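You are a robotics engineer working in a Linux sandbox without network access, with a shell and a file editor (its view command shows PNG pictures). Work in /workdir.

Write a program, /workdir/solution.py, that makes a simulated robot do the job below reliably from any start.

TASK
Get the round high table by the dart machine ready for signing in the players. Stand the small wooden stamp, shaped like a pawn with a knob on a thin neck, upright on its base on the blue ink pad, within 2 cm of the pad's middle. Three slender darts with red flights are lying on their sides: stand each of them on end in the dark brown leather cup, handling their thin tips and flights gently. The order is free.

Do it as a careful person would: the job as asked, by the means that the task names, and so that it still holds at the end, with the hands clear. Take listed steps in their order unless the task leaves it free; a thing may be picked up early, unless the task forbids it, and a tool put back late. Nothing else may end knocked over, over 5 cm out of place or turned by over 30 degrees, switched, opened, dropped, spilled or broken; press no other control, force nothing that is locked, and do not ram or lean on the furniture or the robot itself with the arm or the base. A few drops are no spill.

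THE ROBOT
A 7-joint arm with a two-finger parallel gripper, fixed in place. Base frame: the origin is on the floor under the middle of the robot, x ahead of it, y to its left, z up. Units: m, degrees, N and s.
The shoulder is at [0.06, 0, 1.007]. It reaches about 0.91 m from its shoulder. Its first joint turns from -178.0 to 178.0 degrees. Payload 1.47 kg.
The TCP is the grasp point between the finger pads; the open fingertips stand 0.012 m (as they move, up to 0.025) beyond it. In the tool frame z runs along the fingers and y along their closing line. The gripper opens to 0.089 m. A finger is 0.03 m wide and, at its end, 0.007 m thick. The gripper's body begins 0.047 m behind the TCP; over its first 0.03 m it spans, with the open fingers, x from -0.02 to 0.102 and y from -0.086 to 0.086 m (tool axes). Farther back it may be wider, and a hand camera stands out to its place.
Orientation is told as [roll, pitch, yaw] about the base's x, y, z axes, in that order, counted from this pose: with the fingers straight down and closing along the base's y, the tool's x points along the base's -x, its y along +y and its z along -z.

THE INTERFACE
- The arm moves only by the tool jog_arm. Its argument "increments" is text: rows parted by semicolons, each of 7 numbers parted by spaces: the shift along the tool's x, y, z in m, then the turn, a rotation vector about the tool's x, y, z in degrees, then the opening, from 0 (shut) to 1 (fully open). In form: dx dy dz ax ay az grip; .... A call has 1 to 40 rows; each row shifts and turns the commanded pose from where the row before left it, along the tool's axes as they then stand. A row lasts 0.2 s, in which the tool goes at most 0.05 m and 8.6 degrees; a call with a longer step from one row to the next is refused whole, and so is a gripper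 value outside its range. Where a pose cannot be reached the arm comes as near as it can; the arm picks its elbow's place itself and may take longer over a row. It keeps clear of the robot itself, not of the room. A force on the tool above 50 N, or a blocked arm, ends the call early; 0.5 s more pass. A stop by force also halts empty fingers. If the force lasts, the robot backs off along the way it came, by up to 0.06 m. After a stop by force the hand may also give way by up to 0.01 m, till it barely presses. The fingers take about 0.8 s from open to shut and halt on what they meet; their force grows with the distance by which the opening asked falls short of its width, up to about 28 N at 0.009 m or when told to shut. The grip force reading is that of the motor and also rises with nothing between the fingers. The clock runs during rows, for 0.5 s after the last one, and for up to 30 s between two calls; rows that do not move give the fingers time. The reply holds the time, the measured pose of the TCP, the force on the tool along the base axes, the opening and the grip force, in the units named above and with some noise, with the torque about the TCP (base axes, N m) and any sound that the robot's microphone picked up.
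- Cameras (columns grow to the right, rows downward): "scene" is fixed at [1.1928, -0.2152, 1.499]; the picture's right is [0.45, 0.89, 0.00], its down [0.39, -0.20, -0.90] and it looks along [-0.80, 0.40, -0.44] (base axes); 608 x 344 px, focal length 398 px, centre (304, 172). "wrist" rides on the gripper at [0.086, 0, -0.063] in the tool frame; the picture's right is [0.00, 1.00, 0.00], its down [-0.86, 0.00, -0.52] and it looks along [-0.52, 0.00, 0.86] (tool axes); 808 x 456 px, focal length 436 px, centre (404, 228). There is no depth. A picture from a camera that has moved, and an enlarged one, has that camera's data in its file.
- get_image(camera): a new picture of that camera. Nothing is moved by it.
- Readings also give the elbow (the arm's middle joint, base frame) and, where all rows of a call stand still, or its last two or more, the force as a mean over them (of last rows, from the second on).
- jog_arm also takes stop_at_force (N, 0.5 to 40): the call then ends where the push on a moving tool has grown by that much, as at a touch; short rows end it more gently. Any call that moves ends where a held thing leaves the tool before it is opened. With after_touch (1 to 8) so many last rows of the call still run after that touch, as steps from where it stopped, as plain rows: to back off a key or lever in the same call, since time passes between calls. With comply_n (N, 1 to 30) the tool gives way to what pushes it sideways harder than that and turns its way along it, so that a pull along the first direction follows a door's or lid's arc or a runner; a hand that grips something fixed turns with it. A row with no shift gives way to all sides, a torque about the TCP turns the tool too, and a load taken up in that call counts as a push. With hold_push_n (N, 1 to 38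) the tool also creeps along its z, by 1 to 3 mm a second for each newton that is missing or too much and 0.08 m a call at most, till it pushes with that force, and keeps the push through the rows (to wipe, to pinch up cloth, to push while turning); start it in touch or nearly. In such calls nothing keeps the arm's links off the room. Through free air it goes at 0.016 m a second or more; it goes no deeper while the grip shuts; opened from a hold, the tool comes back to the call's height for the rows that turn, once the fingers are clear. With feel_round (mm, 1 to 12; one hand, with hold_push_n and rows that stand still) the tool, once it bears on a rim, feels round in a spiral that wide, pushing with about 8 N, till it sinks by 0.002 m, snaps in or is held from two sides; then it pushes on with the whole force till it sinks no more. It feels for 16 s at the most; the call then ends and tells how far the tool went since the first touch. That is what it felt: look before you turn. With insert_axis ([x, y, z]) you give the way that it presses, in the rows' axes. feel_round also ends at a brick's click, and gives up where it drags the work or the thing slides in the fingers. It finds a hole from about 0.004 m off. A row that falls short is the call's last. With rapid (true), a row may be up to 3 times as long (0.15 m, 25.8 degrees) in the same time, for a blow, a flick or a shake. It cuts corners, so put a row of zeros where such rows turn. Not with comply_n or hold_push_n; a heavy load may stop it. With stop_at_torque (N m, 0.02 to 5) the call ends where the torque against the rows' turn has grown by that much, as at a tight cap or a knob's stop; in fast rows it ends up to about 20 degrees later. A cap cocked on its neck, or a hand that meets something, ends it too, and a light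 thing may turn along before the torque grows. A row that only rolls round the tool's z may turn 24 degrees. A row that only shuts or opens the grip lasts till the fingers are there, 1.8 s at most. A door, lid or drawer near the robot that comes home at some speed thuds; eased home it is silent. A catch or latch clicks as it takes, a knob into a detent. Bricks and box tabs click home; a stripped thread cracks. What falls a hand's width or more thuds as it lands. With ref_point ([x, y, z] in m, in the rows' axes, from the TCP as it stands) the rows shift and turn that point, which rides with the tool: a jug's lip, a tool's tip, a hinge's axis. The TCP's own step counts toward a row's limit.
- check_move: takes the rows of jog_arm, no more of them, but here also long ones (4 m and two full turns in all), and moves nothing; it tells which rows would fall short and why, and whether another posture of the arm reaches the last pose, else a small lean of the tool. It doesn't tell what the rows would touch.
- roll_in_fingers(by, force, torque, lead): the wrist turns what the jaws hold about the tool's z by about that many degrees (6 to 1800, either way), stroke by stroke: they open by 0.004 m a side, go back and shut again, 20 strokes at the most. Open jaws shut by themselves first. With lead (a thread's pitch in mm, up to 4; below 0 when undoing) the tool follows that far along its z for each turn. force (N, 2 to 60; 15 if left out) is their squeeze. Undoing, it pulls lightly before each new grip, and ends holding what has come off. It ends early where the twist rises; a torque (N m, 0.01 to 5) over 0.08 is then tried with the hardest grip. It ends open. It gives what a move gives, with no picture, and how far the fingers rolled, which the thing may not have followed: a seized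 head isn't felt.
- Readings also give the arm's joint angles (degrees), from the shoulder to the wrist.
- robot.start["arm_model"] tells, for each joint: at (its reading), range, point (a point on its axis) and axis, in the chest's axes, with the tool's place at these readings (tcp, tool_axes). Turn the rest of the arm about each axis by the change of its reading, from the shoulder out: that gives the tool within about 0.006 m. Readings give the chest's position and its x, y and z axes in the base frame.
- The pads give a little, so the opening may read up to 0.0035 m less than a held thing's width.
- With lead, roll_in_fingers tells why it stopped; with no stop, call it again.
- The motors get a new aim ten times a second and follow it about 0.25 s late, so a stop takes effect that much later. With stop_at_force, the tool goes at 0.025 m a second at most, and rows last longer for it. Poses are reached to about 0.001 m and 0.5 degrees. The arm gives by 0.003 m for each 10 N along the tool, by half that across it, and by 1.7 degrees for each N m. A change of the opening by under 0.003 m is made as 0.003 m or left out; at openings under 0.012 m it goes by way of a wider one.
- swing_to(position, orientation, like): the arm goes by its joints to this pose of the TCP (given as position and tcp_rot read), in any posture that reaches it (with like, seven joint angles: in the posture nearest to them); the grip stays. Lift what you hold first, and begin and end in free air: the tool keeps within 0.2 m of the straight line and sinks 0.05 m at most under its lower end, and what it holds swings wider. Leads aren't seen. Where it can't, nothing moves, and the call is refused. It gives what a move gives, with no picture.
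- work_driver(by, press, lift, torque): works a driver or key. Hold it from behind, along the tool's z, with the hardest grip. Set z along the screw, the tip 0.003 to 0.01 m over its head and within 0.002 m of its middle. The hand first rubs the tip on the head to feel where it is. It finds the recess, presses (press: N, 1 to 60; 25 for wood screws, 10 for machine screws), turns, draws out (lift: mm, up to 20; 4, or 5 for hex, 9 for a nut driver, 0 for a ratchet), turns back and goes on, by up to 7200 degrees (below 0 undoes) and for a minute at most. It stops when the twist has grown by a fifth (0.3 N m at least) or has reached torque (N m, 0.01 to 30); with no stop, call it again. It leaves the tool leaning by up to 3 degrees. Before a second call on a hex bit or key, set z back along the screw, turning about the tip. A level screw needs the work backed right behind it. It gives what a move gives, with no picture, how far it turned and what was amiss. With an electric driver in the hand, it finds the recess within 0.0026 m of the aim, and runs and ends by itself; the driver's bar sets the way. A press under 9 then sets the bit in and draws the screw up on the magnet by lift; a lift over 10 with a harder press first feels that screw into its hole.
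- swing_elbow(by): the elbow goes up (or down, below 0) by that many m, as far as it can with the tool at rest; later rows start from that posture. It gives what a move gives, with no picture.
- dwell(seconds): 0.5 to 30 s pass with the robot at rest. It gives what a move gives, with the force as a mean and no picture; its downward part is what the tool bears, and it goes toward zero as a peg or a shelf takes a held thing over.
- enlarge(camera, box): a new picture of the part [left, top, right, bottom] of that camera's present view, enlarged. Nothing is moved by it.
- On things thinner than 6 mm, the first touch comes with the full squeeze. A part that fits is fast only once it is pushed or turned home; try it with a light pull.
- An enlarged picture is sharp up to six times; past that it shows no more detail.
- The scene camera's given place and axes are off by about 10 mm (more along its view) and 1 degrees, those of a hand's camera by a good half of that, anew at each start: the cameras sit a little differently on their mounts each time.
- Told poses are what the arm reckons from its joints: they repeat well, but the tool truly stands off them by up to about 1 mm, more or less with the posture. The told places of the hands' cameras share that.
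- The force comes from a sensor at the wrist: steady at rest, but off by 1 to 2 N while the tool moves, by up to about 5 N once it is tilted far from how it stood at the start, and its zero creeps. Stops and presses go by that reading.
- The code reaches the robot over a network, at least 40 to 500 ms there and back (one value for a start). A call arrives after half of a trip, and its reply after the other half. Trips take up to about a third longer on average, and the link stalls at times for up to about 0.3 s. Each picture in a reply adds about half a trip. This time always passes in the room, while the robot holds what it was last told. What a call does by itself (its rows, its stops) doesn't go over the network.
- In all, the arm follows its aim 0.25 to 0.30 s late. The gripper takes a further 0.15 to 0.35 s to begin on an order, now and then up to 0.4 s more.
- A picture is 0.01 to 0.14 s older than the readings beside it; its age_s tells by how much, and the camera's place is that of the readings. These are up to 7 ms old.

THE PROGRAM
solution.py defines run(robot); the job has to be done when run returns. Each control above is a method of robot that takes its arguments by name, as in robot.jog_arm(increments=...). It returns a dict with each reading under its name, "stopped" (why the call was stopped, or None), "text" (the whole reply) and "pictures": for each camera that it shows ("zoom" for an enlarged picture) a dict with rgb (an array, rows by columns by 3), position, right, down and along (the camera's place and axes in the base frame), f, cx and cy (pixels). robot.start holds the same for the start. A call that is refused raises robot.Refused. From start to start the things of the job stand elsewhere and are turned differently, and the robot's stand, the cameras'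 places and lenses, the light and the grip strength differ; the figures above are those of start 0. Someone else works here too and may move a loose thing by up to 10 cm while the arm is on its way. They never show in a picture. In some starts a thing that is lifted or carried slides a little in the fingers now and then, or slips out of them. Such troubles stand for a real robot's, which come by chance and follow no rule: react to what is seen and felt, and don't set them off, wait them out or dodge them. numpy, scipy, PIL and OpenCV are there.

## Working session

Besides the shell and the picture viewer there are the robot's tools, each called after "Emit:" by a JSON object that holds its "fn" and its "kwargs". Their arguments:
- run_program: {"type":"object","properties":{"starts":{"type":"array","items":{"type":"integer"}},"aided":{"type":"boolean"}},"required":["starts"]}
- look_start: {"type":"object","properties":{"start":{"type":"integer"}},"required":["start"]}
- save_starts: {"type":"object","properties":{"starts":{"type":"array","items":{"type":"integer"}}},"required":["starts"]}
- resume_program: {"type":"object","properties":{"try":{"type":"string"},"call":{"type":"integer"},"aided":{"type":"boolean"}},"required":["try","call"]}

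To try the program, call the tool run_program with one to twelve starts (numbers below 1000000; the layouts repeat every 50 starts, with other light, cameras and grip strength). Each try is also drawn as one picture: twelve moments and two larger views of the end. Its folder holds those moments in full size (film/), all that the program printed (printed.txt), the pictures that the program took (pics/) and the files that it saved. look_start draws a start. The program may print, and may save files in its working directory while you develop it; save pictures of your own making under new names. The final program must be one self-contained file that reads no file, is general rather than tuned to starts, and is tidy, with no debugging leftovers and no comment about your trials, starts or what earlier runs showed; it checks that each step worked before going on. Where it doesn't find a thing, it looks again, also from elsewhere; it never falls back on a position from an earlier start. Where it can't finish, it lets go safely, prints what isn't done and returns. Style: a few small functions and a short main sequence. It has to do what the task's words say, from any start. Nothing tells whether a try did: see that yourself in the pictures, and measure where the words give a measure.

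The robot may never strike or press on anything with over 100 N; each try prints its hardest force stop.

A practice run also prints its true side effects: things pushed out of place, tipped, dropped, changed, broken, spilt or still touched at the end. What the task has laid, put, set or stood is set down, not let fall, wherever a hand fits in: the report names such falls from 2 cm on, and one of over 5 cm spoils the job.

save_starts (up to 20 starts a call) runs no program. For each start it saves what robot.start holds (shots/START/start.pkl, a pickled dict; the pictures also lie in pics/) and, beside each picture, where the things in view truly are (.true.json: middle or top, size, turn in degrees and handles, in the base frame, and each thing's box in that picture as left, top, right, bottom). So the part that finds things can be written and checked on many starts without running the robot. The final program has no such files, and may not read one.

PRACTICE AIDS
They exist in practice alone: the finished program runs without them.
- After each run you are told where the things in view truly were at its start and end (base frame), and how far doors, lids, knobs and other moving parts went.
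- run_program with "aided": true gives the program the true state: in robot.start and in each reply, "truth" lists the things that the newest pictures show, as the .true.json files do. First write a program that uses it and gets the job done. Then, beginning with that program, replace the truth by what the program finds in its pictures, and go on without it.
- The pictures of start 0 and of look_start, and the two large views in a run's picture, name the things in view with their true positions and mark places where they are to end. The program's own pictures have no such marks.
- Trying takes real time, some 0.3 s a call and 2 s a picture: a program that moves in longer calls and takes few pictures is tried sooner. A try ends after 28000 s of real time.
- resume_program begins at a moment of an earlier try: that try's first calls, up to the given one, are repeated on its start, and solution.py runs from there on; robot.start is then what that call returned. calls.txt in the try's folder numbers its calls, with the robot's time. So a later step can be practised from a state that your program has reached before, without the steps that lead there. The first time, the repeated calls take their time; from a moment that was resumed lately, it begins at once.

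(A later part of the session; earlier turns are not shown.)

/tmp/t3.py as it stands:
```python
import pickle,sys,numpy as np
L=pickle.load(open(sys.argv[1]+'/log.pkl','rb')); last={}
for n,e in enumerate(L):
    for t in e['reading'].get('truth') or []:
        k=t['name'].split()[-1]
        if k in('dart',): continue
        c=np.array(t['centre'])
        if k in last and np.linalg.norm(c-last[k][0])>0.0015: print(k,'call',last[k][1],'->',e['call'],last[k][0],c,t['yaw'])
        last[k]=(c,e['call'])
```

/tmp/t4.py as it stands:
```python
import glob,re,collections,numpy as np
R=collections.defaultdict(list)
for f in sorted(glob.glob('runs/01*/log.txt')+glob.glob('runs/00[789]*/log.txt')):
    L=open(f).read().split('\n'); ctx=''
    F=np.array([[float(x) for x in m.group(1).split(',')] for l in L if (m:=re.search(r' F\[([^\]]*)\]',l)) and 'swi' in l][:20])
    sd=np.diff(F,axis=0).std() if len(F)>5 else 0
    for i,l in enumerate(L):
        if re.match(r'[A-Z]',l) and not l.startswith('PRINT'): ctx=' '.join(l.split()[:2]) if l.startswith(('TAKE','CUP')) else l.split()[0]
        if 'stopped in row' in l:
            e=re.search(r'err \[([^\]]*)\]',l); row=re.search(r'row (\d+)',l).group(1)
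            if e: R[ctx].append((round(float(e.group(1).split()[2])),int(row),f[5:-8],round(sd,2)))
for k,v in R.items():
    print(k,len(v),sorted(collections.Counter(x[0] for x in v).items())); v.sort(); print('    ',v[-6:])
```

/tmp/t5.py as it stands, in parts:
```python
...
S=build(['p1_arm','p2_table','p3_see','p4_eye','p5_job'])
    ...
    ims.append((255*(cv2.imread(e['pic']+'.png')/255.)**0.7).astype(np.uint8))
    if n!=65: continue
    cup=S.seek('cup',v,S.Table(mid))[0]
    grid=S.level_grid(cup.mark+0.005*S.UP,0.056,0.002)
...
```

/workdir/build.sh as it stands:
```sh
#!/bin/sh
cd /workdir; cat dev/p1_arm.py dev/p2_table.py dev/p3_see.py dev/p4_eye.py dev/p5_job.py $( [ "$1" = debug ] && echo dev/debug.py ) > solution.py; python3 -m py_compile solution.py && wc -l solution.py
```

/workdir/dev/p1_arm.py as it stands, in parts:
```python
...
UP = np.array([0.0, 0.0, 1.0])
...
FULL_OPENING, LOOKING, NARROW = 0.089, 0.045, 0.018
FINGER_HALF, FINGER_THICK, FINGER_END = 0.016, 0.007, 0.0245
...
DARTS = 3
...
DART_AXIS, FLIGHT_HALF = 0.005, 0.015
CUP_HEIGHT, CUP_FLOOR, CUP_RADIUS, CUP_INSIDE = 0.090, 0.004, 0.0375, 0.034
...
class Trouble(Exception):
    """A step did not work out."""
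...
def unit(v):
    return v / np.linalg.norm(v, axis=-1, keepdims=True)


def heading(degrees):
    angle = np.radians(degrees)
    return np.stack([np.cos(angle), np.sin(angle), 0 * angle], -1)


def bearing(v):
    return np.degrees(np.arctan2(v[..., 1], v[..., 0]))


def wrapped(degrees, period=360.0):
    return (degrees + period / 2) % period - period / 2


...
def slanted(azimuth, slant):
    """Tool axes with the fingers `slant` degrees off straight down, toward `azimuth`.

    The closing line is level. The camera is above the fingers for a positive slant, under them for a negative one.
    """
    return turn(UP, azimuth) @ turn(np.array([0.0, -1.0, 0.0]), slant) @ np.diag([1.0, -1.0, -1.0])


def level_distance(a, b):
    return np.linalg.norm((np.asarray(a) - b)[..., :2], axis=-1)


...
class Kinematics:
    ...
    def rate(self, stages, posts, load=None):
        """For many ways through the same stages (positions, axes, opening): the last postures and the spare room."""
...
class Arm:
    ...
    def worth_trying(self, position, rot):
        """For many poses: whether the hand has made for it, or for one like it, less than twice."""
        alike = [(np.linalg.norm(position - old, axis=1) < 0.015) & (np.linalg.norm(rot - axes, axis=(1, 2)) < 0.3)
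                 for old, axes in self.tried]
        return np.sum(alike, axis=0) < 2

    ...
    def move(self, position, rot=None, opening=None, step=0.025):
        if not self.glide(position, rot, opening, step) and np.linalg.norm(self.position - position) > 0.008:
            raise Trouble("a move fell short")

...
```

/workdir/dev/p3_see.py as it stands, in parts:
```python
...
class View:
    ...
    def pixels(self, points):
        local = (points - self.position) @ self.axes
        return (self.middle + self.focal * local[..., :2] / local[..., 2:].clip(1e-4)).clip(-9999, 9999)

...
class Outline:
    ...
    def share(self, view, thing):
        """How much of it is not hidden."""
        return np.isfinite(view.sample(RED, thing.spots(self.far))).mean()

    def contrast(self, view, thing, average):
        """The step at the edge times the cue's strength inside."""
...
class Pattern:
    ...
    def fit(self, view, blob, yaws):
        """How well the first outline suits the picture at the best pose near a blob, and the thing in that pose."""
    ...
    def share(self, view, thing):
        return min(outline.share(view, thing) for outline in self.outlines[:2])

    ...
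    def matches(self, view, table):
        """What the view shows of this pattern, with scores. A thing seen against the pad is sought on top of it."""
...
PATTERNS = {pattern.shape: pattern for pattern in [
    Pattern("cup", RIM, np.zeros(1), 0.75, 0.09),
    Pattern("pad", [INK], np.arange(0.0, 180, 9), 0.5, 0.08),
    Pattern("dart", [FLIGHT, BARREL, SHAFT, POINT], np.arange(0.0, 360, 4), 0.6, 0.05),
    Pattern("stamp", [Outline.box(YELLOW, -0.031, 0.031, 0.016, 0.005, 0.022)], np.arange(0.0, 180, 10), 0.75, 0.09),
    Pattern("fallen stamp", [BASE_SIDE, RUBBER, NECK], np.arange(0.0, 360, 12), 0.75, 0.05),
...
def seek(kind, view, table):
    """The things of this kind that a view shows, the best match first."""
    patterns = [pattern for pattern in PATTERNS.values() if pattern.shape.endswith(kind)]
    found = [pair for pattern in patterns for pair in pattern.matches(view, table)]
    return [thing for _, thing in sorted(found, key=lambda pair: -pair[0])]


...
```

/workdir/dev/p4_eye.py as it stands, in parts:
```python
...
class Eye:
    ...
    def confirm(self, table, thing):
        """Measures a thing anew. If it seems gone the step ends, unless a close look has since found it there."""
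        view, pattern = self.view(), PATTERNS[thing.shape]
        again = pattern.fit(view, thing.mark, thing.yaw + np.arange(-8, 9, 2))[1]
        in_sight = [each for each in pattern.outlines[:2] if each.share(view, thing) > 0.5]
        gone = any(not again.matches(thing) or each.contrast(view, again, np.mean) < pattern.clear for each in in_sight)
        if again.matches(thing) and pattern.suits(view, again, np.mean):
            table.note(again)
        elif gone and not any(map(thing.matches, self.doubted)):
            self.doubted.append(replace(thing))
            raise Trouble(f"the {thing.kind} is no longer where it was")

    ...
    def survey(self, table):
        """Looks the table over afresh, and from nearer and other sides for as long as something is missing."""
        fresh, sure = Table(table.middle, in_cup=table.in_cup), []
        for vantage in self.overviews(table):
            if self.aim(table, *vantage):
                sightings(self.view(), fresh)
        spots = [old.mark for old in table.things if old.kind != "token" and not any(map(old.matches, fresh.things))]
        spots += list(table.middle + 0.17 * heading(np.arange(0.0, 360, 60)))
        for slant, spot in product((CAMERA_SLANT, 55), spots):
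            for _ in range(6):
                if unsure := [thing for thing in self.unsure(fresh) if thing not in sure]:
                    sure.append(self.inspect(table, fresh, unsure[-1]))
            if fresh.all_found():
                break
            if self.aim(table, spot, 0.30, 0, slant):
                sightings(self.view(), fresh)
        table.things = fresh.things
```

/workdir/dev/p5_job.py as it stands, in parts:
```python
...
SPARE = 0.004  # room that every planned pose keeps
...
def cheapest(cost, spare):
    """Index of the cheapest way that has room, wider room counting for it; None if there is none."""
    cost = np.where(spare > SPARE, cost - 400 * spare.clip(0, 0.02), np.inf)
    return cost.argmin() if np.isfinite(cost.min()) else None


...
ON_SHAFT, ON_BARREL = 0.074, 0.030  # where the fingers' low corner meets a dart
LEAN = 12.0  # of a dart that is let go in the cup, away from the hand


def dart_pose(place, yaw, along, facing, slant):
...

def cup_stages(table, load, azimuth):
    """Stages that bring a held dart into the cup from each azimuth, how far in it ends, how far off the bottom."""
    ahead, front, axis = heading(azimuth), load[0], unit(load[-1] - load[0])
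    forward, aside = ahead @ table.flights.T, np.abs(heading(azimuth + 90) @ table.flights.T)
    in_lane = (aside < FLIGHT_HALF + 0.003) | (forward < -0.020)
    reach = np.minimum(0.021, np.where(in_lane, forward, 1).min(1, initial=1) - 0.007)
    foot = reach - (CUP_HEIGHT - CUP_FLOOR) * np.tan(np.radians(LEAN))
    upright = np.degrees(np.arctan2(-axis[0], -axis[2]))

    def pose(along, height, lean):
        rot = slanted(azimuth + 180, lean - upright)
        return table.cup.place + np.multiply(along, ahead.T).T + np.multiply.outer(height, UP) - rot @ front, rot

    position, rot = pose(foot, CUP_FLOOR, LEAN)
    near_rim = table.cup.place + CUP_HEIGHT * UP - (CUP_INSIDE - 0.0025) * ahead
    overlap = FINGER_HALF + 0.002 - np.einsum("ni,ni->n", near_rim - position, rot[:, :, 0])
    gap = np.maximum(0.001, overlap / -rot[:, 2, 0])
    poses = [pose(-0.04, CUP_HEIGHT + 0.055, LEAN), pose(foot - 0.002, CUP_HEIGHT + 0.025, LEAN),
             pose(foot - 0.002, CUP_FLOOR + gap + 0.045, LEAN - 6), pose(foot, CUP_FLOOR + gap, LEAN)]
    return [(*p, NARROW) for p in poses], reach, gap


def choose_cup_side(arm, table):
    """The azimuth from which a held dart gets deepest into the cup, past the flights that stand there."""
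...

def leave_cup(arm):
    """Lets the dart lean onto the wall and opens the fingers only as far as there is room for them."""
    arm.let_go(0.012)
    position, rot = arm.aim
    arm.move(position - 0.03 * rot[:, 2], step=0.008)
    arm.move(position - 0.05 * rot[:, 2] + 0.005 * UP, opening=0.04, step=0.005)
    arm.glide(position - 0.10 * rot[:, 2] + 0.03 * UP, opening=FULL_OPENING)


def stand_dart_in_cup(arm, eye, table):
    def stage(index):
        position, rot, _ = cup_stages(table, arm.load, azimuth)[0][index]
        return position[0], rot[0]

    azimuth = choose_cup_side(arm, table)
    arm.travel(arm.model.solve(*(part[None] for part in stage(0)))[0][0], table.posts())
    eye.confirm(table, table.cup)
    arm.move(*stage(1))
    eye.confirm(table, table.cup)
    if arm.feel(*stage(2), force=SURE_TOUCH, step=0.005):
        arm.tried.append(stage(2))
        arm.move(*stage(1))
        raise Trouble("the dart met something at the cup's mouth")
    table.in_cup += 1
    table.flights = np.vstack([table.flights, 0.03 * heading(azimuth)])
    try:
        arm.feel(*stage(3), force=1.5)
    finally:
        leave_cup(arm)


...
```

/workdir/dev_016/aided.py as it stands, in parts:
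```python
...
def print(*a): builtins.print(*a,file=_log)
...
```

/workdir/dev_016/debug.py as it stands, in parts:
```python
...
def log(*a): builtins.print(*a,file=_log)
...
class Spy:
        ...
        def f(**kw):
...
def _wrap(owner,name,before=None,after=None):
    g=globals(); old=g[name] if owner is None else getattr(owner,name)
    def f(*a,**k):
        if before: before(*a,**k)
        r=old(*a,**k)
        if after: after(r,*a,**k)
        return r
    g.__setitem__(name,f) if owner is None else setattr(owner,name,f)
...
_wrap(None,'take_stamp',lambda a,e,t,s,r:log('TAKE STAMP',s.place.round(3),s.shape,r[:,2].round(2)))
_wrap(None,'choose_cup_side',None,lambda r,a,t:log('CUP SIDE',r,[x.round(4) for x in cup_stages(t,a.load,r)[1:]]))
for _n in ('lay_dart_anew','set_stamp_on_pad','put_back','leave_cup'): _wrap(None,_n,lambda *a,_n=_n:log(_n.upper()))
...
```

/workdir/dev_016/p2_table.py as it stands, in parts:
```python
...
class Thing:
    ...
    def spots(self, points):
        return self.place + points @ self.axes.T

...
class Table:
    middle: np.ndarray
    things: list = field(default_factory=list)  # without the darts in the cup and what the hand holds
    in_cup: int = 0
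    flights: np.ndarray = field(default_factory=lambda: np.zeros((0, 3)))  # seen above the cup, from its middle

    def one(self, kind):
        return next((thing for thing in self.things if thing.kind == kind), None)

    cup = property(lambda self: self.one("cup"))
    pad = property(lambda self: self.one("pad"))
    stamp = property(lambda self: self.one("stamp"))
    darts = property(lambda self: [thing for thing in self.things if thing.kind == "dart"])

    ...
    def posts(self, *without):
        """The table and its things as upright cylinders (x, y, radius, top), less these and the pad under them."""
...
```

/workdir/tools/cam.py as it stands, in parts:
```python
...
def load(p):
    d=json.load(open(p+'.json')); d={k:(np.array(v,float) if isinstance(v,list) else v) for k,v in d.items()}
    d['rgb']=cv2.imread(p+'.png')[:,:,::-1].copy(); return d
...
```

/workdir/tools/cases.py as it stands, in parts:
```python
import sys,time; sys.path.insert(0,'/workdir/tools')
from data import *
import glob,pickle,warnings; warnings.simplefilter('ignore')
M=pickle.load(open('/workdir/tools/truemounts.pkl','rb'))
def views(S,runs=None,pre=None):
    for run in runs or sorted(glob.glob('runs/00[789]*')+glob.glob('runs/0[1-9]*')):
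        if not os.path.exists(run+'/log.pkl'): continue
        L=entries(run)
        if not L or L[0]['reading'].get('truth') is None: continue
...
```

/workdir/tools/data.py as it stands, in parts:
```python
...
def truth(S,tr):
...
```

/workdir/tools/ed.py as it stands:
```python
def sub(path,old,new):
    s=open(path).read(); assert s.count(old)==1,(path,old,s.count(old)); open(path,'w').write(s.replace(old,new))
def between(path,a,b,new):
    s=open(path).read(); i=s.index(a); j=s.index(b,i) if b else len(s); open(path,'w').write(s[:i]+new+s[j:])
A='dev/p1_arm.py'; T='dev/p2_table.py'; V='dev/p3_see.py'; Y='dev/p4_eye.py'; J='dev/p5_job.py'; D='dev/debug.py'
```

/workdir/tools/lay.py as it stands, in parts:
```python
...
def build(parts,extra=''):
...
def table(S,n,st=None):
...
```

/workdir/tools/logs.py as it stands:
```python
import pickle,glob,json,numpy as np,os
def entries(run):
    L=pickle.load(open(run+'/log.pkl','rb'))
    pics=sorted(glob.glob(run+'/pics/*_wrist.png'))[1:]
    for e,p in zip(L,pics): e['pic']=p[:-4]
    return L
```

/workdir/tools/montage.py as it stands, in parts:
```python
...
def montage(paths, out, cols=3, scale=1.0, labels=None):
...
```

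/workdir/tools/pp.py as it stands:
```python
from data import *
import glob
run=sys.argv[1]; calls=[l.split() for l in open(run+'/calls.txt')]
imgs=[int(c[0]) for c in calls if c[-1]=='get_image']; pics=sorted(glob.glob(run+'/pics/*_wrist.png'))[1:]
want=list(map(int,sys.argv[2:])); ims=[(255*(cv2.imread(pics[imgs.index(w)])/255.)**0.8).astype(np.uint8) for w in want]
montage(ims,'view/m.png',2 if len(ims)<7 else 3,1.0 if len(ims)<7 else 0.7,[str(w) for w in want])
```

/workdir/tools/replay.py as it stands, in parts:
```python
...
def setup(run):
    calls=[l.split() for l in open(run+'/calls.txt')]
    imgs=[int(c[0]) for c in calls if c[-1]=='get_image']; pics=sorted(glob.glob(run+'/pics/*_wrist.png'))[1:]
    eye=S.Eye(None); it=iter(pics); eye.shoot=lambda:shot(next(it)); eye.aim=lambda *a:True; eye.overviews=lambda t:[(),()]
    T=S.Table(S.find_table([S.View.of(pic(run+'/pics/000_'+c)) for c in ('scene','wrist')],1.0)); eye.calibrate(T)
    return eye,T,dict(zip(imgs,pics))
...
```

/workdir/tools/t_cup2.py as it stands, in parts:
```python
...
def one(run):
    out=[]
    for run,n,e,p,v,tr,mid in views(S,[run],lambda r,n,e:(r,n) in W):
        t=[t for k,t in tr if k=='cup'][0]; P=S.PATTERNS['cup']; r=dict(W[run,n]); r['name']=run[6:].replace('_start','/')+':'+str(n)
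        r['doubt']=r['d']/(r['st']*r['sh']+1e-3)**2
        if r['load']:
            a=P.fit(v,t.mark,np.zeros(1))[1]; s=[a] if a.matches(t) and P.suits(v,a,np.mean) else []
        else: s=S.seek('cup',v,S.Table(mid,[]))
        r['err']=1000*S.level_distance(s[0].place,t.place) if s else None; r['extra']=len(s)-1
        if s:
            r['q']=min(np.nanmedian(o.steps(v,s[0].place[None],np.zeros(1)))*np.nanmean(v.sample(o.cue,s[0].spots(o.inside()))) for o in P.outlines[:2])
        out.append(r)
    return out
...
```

View /workdir/view/m.png

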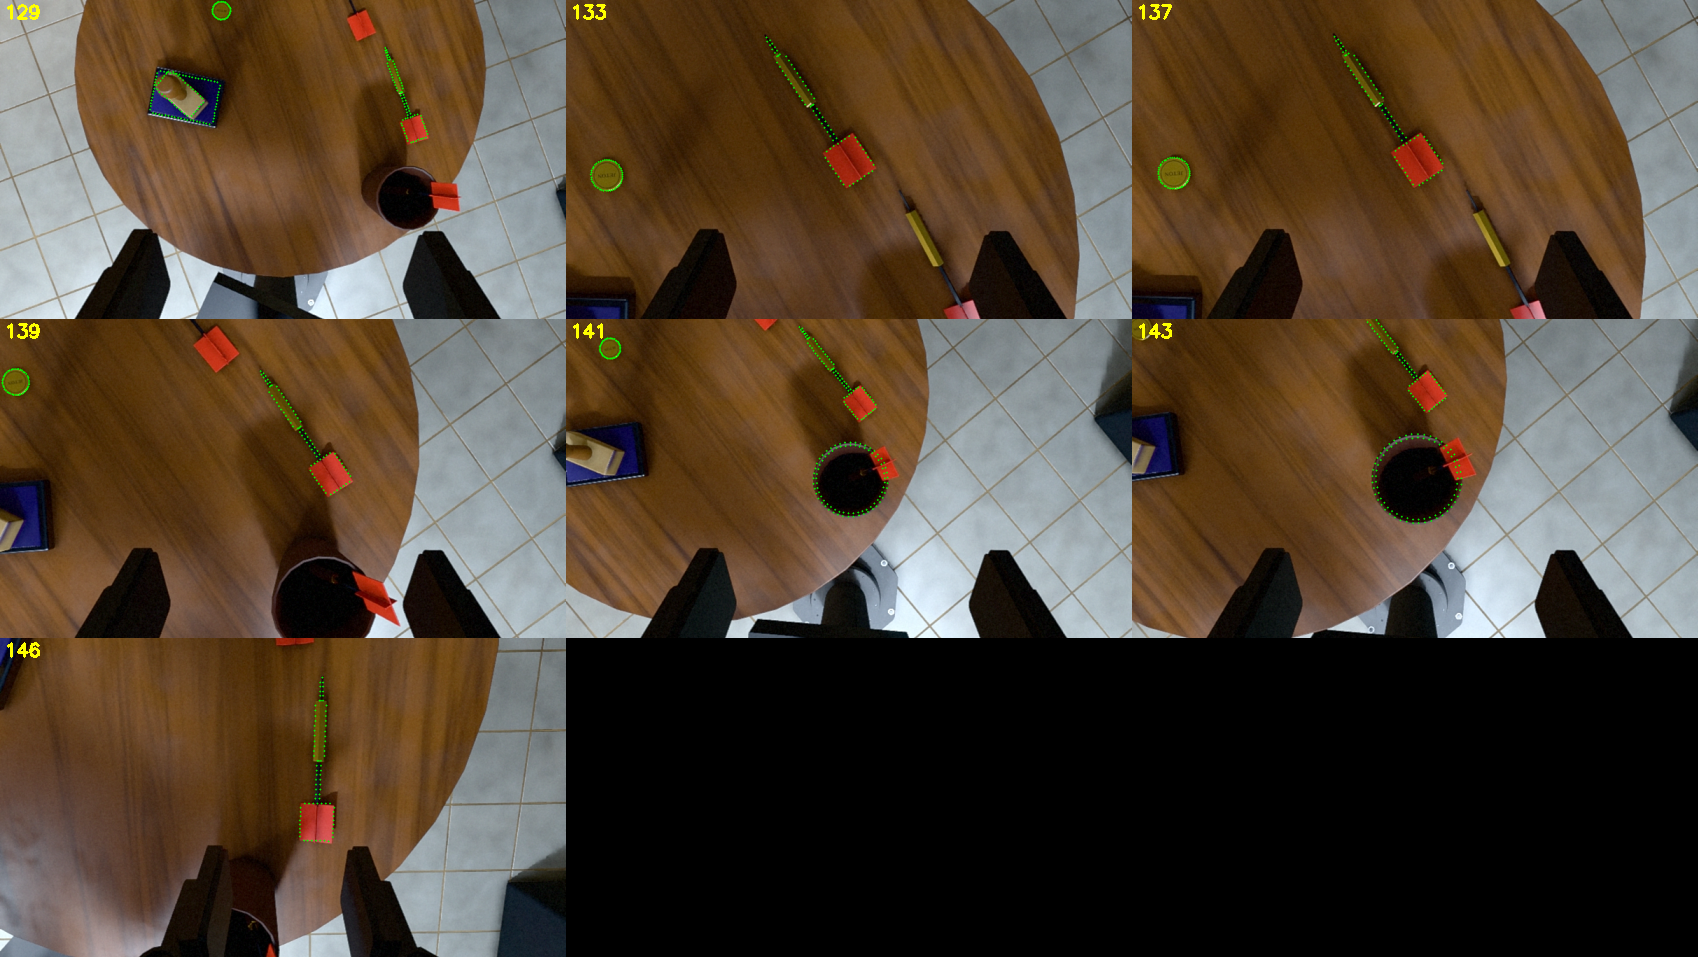

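```bash
cd /workdir; python - <<'E'
s=open('/tmp/t5.py').read()
s=s.replace("""    if n!=65: continue
    cup=S.seek('cup',v,S.Table(mid))[0]""","""    P=S.PATTERNS['cup']
    for z in (0.987,0.9853,0.984):
        c=[t for k,t in tr if k=='cup'][0]; c.place[2]=z; sc,f=P.fit(v,c.mark,np.zeros(1)); print('   ',z,round(sc,3),[round(o.contrast(v,f,np.median),3) for o in P.outlines],round(P.share(v,f),2))
    cup=f; mid=e['middle']""")
open('/tmp/t5.py','w').write(s)
E
python /tmp/t5.py
```

```text
23 [(' dart', [0.441, 0.332, 1.052], -46.0, 76)]
    0.987 0.0 [0.0, 0.0] 0.0
    0.9853 0.0 [0.0, 0.0] 0.0
    0.984 0.004 [0.0, 0.0] 0.2
28 [(' dart', [0.441, 0.332, 1.052], -46.0, 76), (' dart', [0.406, 0.324, 1.193], 56.0, 78)]
    0.987 0.0 [0.0, 0.0] 0.0
    0.9853 0.0 [0.0, 0.0] 0.0
    0.984 0.0 [0.0, 0.0] 0.0
32 [(' dart', [0.42, 0.334, 1.052], -120.0, 91), (' dart', [0.423, 0.364, 1.049], 69.0, 114)]
    0.987 0.123 [np.float64(0.266), np.float64(0.292)] 0.53
    0.9853 0.129 [np.float64(0.328), np.float64(0.325)] 0.56
    0.984 0.128 [np.float64(0.309), np.float64(0.332)] 0.56
65 [(' dart', [0.42, 0.334, 1.052], -120.0, 91), (' dart', [0.423, 0.364, 1.049], 69.0, 114)]
    0.987 0.095 [0.0, 0.0] 0.27
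    0.9853 0.055 [np.float64(0.046), np.float64(0.061)] 0.58
    0.984 0.058 [np.float64(0.057), np.float64(0.07)] 0.58
50 0:r-29,g79,s170 12:r-26,g73,s163 24:r-21,g64,s154 36:r-17,g56,s-99 48:r-13,g49,s-99 60:r-11,g44,s134 72:r-8,g38,s129 84:r-4,g33,s123 96:r-2,g27,s117 108:r1,g22,s112 120:r3,g18,s108 132:r5,g14,s102 144:r6,g12,s-99 156:r6,g12,s-99 168:r6,g13,s-99 180:r5,g15,s-99 192:r3,g18,s-99 204:r2,g21,s-99 216:r-2,g27,s-99 228:r-5,g34,s-99 240:r-9,g40,s-99 252:r-12,g47,s-99 264:r-17,g57,s-99 276:r-23,g67,s-99 288:r-26,g74,s-99 300:r-29,g79,s-99 312:r-31,g82,s-99 324:r-32,g84,s176 336:r-32,g84,s176 348:r-31,g82,s174
45 0:r-29,g70,s148 12:r-26,g66,s142 24:r-21,g58,s135 36:r-17,g51,s-99 48:r-13,g46,s-99 60:r-11,g42,s119 72:r-8,g37,s114 84:r-4,g32,s109 96:r-2,g28,s105 108:r1,g24,s101 120:r3,g20,s97 132:r5,g17,s94 144:r6,g16,s-99 156:r6,g16,s-99 168:r6,g16,s-99 180:r5,g18,s-99 192:r3,g20,s-99 204:r2,g23,s-99 216:r-2,g28,s-99 228:r-5,g33,s-99 240:r-9,g39,s-99 252:r-12,g44,s-99 264:r-17,g52,s-99 276:r-23,g61,s-99 288:r-26,g66,s-99 300:r-29,g70,s-99 312:r-31,g73,s150 324:r-32,g75,s153 336:r-32,g75,s154 348:r-31,g73,s152
```

```bash
cd /workdir; ls runs/019_start479239/pics | tail -3; ls runs/019_start479239/pics | wc -l; ls runs/019_start479239/pics | grep -c "_wrist.png"; grep -c get_image runs/019_start479239/calls.txt; ls runs/019_start479239/pics | grep _wrist.png | sed -n 20,40p | tr '\n' ' '
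```

```text
990_wrist.png
992_wrist.json
992_wrist.png
938
468
467
076_wrist.png 085_wrist.png 087_wrist.png 099_wrist.png 1005_wrist.png 1007_wrist.png 1009_wrist.png 1011_wrist.png 1013_wrist.png 1015_wrist.png 1017_wrist.png 1019_wrist.png 101_wrist.png 1021_wrist.png 1023_wrist.png 1025_wrist.png 1027_wrist.png 1029_wrist.png 1031_wrist.png 1034_wrist.png 1036_wrist.png 
```

```bash
cd /workdir; sed -i "s|pics=sorted(glob.glob(run+'/pics/\*_wrist.png'))\[1:\]|pics=sorted(glob.glob(run+'/pics/*_wrist.png'),key=lambda p:int(p.split('/')[-1].split('_')[0]))[1:]|" tools/logs.py tools/replay.py tools/pp.py; grep -c "key=lambda" tools/logs.py tools/replay.py tools/pp.py; python /tmp/t5.py
```

```text
tools/logs.py:1
tools/replay.py:1
tools/pp.py:1
23 [(' dart', [0.441, 0.332, 1.052], -46.0, 76)]
    0.987 0.273 [np.float64(0.349), np.float64(0.349)] 1.0
    0.9853 0.297 [np.float64(0.44), np.float64(0.327)] 1.0
    0.984 0.31 [np.float64(0.449), np.float64(0.311)] 1.0
28 [(' dart', [0.441, 0.332, 1.052], -46.0, 76), (' dart', [0.406, 0.324, 1.193], 56.0, 78)]
    0.987 0.315 [np.float64(0.339), np.float64(0.313)] 1.0
    0.9853 0.309 [np.float64(0.342), np.float64(0.3)] 1.0
    0.984 0.29 [np.float64(0.331), np.float64(0.303)] 1.0
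32 [(' dart', [0.42, 0.334, 1.052], -120.0, 91), (' dart', [0.423, 0.364, 1.049], 69.0, 114)]
    0.987 0.268 [np.float64(0.507), np.float64(0.241)] 1.0
    0.9853 0.255 [np.float64(0.424), np.float64(0.238)] 1.0
    0.984 0.265 [np.float64(0.472), np.float64(0.223)] 1.0
65 [(' dart', [0.42, 0.334, 1.052], -120.0, 91), (' dart', [0.423, 0.364, 1.049], 69.0, 114)]
    0.987 0.255 [np.float64(0.41), np.float64(0.286)] 1.0
    0.9853 0.254 [np.float64(0.378), np.float64(0.276)] 1.0
    0.984 0.257 [np.float64(0.47), np.float64(0.242)] 1.0
50 0:r-13,g49,s141 12:r-21,g63,s156 24:r-32,g84,s176 36:r-37,g93,s-99 48:r-40,g100,s-99 60:r-43,g105,s196 72:r-44,g107,s198 84:r-44,g107,s197 96:r-42,g103,s193 108:r-38,g96,s186 120:r-33,g86,s177 132:r-28,g77,s162 144:r-20,g62,s-99 156:r-14,g51,s-99 168:r-28,g77,s-99 180:r-37,g94,s-99 192:r-45,g108,s-99 204:r-51,g119,s-99 216:r-55,g127,s-99 228:r-57,g131,s-99 240:r-57,g132,s-99 252:r-57,g131,s-99 264:r-57,g132,s-99 276:r-57,g131,s-99 288:r-55,g128,s-99 300:r-51,g121,s-99 312:r-45,g110,s195 324:r-38,g96,s191 336:r-30,g81,s175 348:r-10,g42,s134
45 0:r-13,g46,s125 12:r-21,g58,s137 24:r-32,g74,s153 36:r-37,g82,s159 48:r-40,g88,s-99 60:r-43,g92,s169 72:r-44,g94,s171 84:r-44,g93,s170 96:r-42,g90,s167 108:r-38,g84,s161 120:r-33,g77,s153 132:r-28,g69,s146 144:r-20,g56,s-99 156:r-14,g48,s-99 168:r-28,g69,s-99 180:r-37,g82,s-99 192:r-45,g94,s-99 204:r-51,g104,s-99 216:r-55,g110,s-99 228:r-57,g113,s-99 240:r-57,g114,s-99 252:r-57,g113,s-99 264:r-57,g113,s-99 276:r-57,g113,s-99 288:r-55,g110,s-99 300:r-51,g105,s-99 312:r-45,g96,s176 324:r-38,g85,s166 336:r-30,g72,s154 348:r-10,g40,s119
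```

View /workdir/view/m.png

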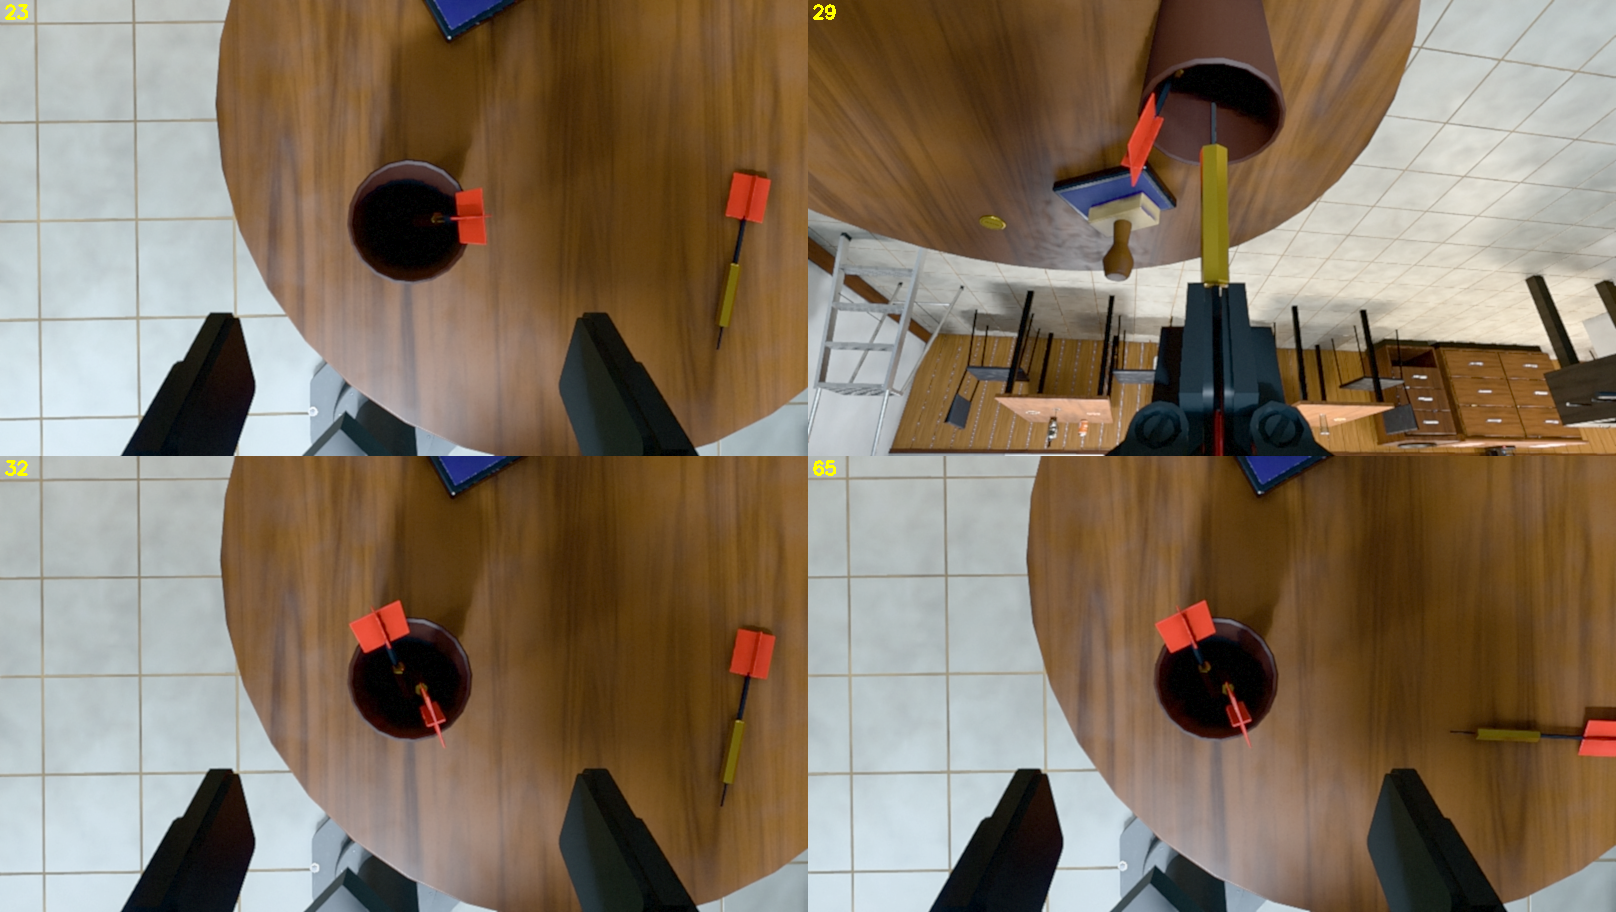

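```bash
cd /workdir; grep -A22 "^TAKE STAMP" runs/019_start479239/log.txt | cut -c1-200; python /tmp/t4.py 2>/dev/null | cut -c1-600; grep -B3 -A3 "cup is no longer" runs/019_start889721/log.txt | cut -c1-200; python /tmp/t3.py runs/019_start889721
```

```text
TAKE STAMP [0.465 0.269 0.985] stamp [-0.01  0.26 -0.97]
      26 swi t54.2 [0.4082, 0.2683, 1.2094] F[0.1, 0.0, 0.1] o0.0888 q[32, -18, 1, 102, 7, 78, -33]  err [-0.  -0.3  0.3]
      27 swi t55.9 [0.4237, 0.2182, 1.1915] F[-0.5, 0.0, 0.1] o0.0888 q[24, -12, -1, 95, 14, 91, -67]  err [-0.3 -0.5 -0.3]
      28 jog t57.0 [0.4236, 0.2184, 1.1917] F[-0.4, 0.1, 0.3] o0.0888 q[24, -12, -1, 95, 14, 91, -67]  err [-0.4 -0.3 -0.1]
   pic 9 call 29
    confirm stamp [0.465 0.269 0.985] 46 d0.27 e1.3
      30 jog t59.5 [0.4662, 0.2462, 1.0822] F[-0.2, -0.1, 0.2] o0.0888 q[24, -6, 1, 108, 14, 73, -70]  err [0.5 0.  0.4]
   pic 10 call 31
    confirm stamp [0.465 0.27  0.985] 44 d0.20 e0.4
      32 jog t61.4 [0.4646, 0.2681, 1.0538] F[-0.4, -0.3, 0.6] o0.0601 q[25, -5, 2, 110, 15, 68, -68]  err [-0.5  0.3  0. ]
      33 jog t63.7 [0.465, 0.268, 1.041] F[0.0, -0.2, 0.5] o0.0601 q[25, -5, 2, 112, 15, 66, -69]  err [-0.1  0.2 -0.8]
      34 jog t65.6 [0.4651, 0.268, 1.0414] F[0.0, -0.1, 0.8] o0.028 q[25, -5, 2, 112, 15, 66, -69]  err [-0.   0.2 -0.4]
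      35 jog t67.2 [0.4557, 0.261, 1.0669] F[0.0, -0.4, -0.2] o0.028 q[25, -7, 2, 111, 15, 70, -68]  err [ 0.6 -0.2  0.1]
SET_STAMP_ON_PAD
      36 swi t69.1 [0.456, 0.2614, 1.1669] F[0.0, -0.2, -0.3] o0.028 q[24, -5, 2, 92, 14, 86, -65]  err [ 0.2  0.4 -0.1]
      37 swi t70.9 [0.5143, 0.3427, 1.1671] F[0.7, 0.1, 0.0] o0.028 q[30, 13, 6, 72, 5, 85, -28]  err [0.1 0.7 0.1]
      38 swi t72.7 [0.5729, 0.4228, 1.0897] F[-0.1, -0.3, -0.3] o0.0272 q[38, 28, 3, 64, -3, 73, 7]  err [ 0.2 -0.2 -0.1]
   pic 11 call 39
    confirm pad [0.609 0.444 0.985] 165 d0.20 e2.3
      40 jog t75.0 [0.6078, 0.4421, 1.0898] F[-0.4, -0.4, 0.0] o0.0272 q[38, 42, 2, 41, -3, 82, 6]  err [ 0.1 -0.5  0. ]
      41 jog t79.3 [0.6076, 0.4427, 1.0621] F[0.1, 0.1, 0.5] o0.0272 q[38, 39, 3, 52, -3, 75, 6] stopped in row 17: the force on the tool changed by as much  err [-0.1  0.1 25.3]
      42 jog t81.0 [0.6076, 0.4427, 1.0621] F[0.0, -0.2, 0.1] o0.0601 q[38, 39, 3, 52, -3, 75, 6]  err [0. 0. 0.]
      43 jog t82.6 [0.5972, 0.4354, 1.1098] F[-0.3, -0.1, 0.2] o0.0601 q[38, 40, 3, 42, -3, 84, 6]  err [ 0.4  0.1 -0.6]
SET_STAMP_ON_PAD 57 [(12, 1), (17, 4), (18, 43), (19, 5), (21, 1), (25, 1), (33, 1), (54, 1)]
     [(19, 20, '013_start38', np.float64(0.3)), (19, 20, '019_start293115', np.float64(0.49)), (21, 19, '011_start53', np.float64(0.26)), (25, 17, '019_start479239', np.float64(0.36)), (33, 3, '010_start53', np.float64(0.31)), (54, 3, '018_start942962', np.float64(0.56))]
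TAKE DART 380 [(-50, 2), (-46, 1), (-38, 1), (-12, 1), (-1, 1), (0, 8), (1, 1), (5, 5), (10, 4), (11, 12), (12, 38), (13, 16), (14, 6), (17, 3), (18, 10), (19, 27), (20, 80), (21, 92), (22, 60), (23, 8), (24, 3), (30, 1)]
     [(23, 8, '013_start35', np.float64(0.26)), (23, 8, '016_start47', np.float64(0.29)), (24, 6, '012_start77', np.float64(0.28)), (24, 7, '012_start77', np.float64(0.28)), (24, 7, '012_start77', np.float64(0.28)), (30, 3, '011_start53', np.float64(0.26))]
LAY_DART_ANEW 121 [(8, 4), (9, 6), (10, 29), (11, 22), (12, 39), (13, 8), (14, 4), (15, 2), (16, 1), (17, 2), (20, 2), (21, 1), (22, 1)]
     [(17, 11, '010_start59', np.float64(0.25)), (17, 12, '019_start192956', np.float64(0.38)), (20, 10, '019_start479239', np.float64(0.36)), (20, 10, '019_start479239', np.float64(0.36)), (21, 10, '013_start38', np.float64(0.3)), (22, 8, '013_start85', np.float64(0.33))]
CUP SIDE 65 [(-1, 2), (0, 27), (1, 24), (2, 8), (3, 1), (4, 1), (26, 1), (33, 1)]
     [(2, 23, '019_start192956', np.float64(0.38)), (2, 23, '019_start192956', np.float64(0.38)), (3, 23, '013_start33', np.float64(0.45)), (4, 23, '015_start48', np.float64(0.27)), (26, 9, '019_start479239', np.float64(0.36)), (33, 7, '012_start73', np.float64(0.51))]
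PUT_BACK 18 [(10, 18)]
     [(10, 15, '019_start479239', np.float64(0.36)), (10, 15, '019_start889721', np.float64(0.35)), (10, 16, '011_start53', np.float64(0.26)), (10, 16, '019_start479239', np.float64(0.36)), (10, 16, '019_start479239', np.float64(0.36)), (10, 16, '019_start479239', np.float64(0.36))]
    confirm cup [ 0.64  -0.048  0.987] -5 d0.24 e1.1
      93 jog t144.0 [0.6343, -0.0488, 1.1857] F[0.6, -0.3, -1.1] o0.0035 q[-6, -4, -1, 98, 9, 54, 164]  err [ 0.4  0.2 -0.4]
   pic 28 call 94
PRINT Starting the step anew: the cup is no longer where it was.
PUT_BACK
      95 swi t146.2 [0.5884, 0.0652, 1.191] F[0.6, -0.6, -0.9] o0.0035 q[4, -14, 6, 110, -15, 50, 110]  err [-0.6 -0.1 -0.2]
      96 swi t148.2 [0.5428, 0.1798, 1.0411] F[0.7, -0.2, -0.6] o0.0035 q[16, -16, 6, 138, -43, 21, 58]  err [-0.9  0.5 -0.1]
stamp call 31 -> 37 [0.524 0.274 1.026] [0.562 0.366 1.074] -127.0
stamp call 37 -> 44 [0.562 0.366 1.074] [0.594 0.39  1.039] -127.0
```

```bash
cd /workdir; cat > /tmp/t6.py <<'E'
import sys; sys.path.insert(0,'/workdir/tools')
from cases import *
S=build(['p1_arm','p2_table','p3_see','p4_eye','p5_job'])
run='runs/019_start889721'; ims=[]
for run,n,e,p,v,tr,mid in views(S,[run],lambda r,n,e:n in(27,28)):
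    im=(255*(cv2.imread(e['pic']+'.png')/255.)**0.7).astype(np.uint8)
    P=S.PATTERNS['cup']; c=[t for k,t in tr if k=='cup'][0]; sc,f=P.fit(v,c.mark,np.zeros(1)); print(n,round(sc,3),[round(o.contrast(v,f,np.mean),3) for o in P.outlines],round(P.share(v,f),2),S.level_distance(f.place,c.place))
    for q in v.pixels(f.spots(P.outlines[0].far)): cv2.circle(im,tuple(np.round(q).astype(int)),1,(0,255,0),-1)
    ims+= [im,cv2.cvtColor((255*np.nan_to_num(v.cues[S.DARK],nan=0.25)).astype(np.uint8),cv2.COLOR_GRAY2BGR)]
montage(ims,'view/m.png',2,1.0,['27','','28',''])
E
python /tmp/t6.py
```

```text
27 0.274 [np.float64(0.235), np.float64(0.172)] 0.91 0.002500000000000052
28 0.126 [np.float64(0.142), np.float64(0.091)] 0.67 0.002
```

View /workdir/view/m.png

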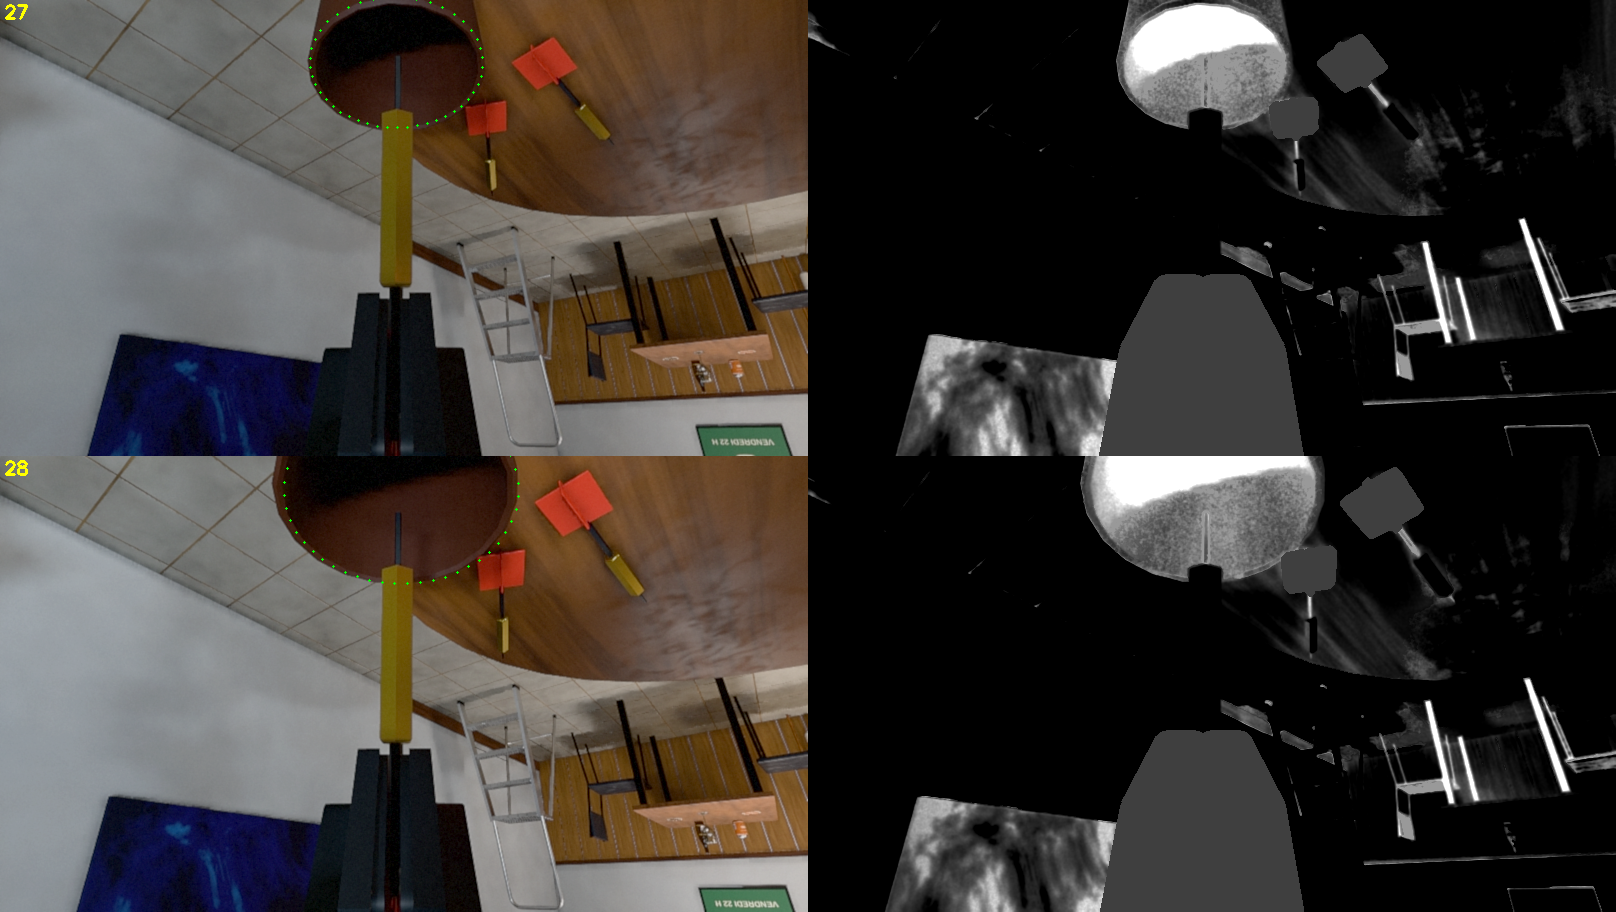

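```bash
cd /workdir; cat > /tmp/e.py <<'E'
import sys; sys.path.insert(0,'tools')
from ed import *
between(Y,'''        in_sight = [each''','''        if again.matches(thing) and''','''        contrasts = [each.contrast(view, again, np.mean) * again.matches(thing)
                     for each in pattern.outlines[:2] if each.share(view, thing) > 0.5]
''')
sub(Y,"elif gone and not any(","elif min(contrasts, default=1) < pattern.clear / 2 and not any(")
sub(Y,'''        table.things = fresh.things
''','''        if table.over_cup and len(fresh.darts) + table.in_cup < DARTS:
            table.in_cup += 1
        table.things, table.over_cup = fresh.things, False
''')
sub(T,'''    in_cup: int = 0
''','''    in_cup: int = 0
    over_cup: bool = False  # a dart was last held over the cup: if it is found nowhere else, it slipped in
''')
between(J,'''def cup_stages(''','''def leave_cup''','''def cup_stages(table, load, azimuth, offset, brush):
    """Stages that bring a held dart into the cup from each azimuth, how far in it ends, how far off the bottom.

    The fingers keep `offset` to the left of the cup's middle, and may push flights aside by `brush`.
    """
    ahead, left, front, axis = heading(azimuth), heading(azimuth + 90), load[0], unit(load[-1] - load[0])
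    middle, half_mouth = table.cup.place + offset * left, np.sqrt(CUP_INSIDE ** 2 - (0.013 + abs(offset)) ** 2)
    forward, in_lane = ahead @ table.flights.T, np.abs(left @ table.flights.T - offset) < LANE - brush
    reach = np.minimum(half_mouth - 0.0105, np.where(in_lane, forward, 1).min(1, initial=1) - 0.007)
    foot = reach - (CUP_HEIGHT - CUP_FLOOR) * np.tan(np.radians(LEAN))
    upright = np.degrees(np.arctan2(-axis[0], -axis[2]))

    def pose(along, height, lean):
        rot = slanted(azimuth + 180, lean - upright)
        return middle + np.multiply(along, ahead.T).T + np.multiply.outer(height, UP) - rot @ front, rot

    position, rot = pose(foot, CUP_FLOOR, LEAN)
    near_rim = middle + CUP_HEIGHT * UP - half_mouth * ahead
    overlap = FINGER_HALF + 0.002 - np.einsum("ni,ni->n", near_rim - position, rot[:, :, 0])
    under_hand = (forward < -0.020).any(1)
    gap = np.maximum(np.where(under_hand, 0.012, 0.001), overlap / -rot[:, 2, 0])
    poses = [pose(-0.04, CUP_HEIGHT + 0.055, LEAN), pose(foot - 0.002, CUP_HEIGHT + 0.025, LEAN),
             pose(foot - 0.002, CUP_FLOOR + gap + 0.045, LEAN - 6), pose(foot, CUP_FLOOR + gap, LEAN)]
    return [(*p, NARROW) for p in poses], reach, gap


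def side_costs(table, azimuth, usable):
    """The first two darts are to lean 84 degrees apart, if they can, so that the last one can go between them."""
    if len(table.flights) == 0:
        return 30 * ~np.any([np.roll(usable, way * 7) & np.roll(usable, way * 14) for way in (1, -1)], axis=0)
    apart = wrapped(azimuth - bearing(table.flights.mean(0)))
    between = np.round((azimuth - apart / 2) / 6).astype(int) % len(azimuth)
    return bool(table.darts) * (0.5 * np.abs(np.abs(apart) - 84) + 15 * ~usable[between])


def choose_cup_lane(arm, table):
    """The lane (azimuth, offset, brush) in which a held dart gets deep into the cup, past the flights that are there."""
    azimuth = np.arange(0.0, 360, 6)
    for brush, offset in product(np.linspace(0, LANE, 5), (0.0, 0.004, -0.004, 0.008, -0.008)):
        stages, reach, gap = cup_stages(table, arm.load, azimuth, offset, brush)
        if (deep := (gap < 0.018) & arm.worth_trying(*stages[2][:2])).any():
            q, spare = arm.model.rate(stages, table.posts(table.cup))
            cost = 4000 * gap - 2000 * reach + np.abs(q - arm.posture).sum(1)
            best = cheapest(cost + side_costs(table, azimuth, spare > 2 * SPARE), np.where(deep, spare, -1))
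            if best is not None:
                return azimuth[best:best + 1], offset, brush
    raise Trouble("the hand cannot get a dart into the cup")


''')
sub(J,'''LEAN = 12.0  # of a dart that is let go in the cup, away from the hand
''','''LEAN = 12.0  # of a dart that is let go in the cup, away from the hand
LANE = FLIGHT_HALF + 0.003  # half the width that the fingers and a held dart need among the flights in the cup
''')
sub(J,"cup_stages(table, arm.load, azimuth)[0][index]","cup_stages(table, arm.load, *lane)[0][index]")
sub(J,"    azimuth = choose_cup_side(arm, table)\n","    lane = choose_cup_lane(arm, table)\n")
sub(J,'''    eye.confirm(table, table.cup)
    arm.move(*stage(1))
''','''    table.over_cup = True
    eye.confirm(table, table.cup)
    arm.move(*stage(1))
''')
sub(J,'''    table.in_cup += 1
    table.flights = np.vstack([table.flights, 0.03 * heading(azimuth)])
''','''    table.in_cup, table.over_cup = table.in_cup + 1, False
    table.flights = np.vstack([table.flights, 0.03 * heading(lane[0])])
''')
sub(D,"_wrap(None,'choose_cup_side',None,lambda r,a,t:log('CUP SIDE',r,[x.round(4) for x in cup_stages(t,a.load,r)[1:]]))","_wrap(None,'choose_cup_lane',None,lambda r,a,t:log('CUP SIDE',r,[x.round(4) for x in cup_stages(t,a.load,*r)[1:]]))")
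E
python /tmp/e.py; ./build.sh debug; awk 'length>120' dev/p*.py; python tools/t_conf.py
```

```text
1236 solution.py
    """The lane (azimuth, offset, brush) in which a held dart gets deep into the cup, past the flights that are there."""
('cup', False, 'moved') 126 old 114 new 125 
('cup', False, 'same') 126 old 0 new 0 []
('cup', True, 'moved') 125 old 71 new 125 
('cup', True, 'same') 125 old 1 new 1 ['019_start150862:65']
('dart', False, 'moved') 279 old 190 new 261 
('dart', False, 'same') 279 old 1 new 1 ['016_start47:34']
('dart', True, 'moved') 269 old 144 new 248 
('dart', True, 'same') 269 old 0 new 0 []
('pad', False, 'moved') 41 old 41 new 41 
('pad', False, 'same') 41 old 1 new 1 ['019_start780185:11']
('stamp', False, 'moved') 42 old 38 new 42 
('stamp', False, 'same') 42 old 0 new 0 []
('stamp', True, 'moved') 42 old 42 new 42 
('stamp', True, 'same') 42 old 0 new 0 []
```

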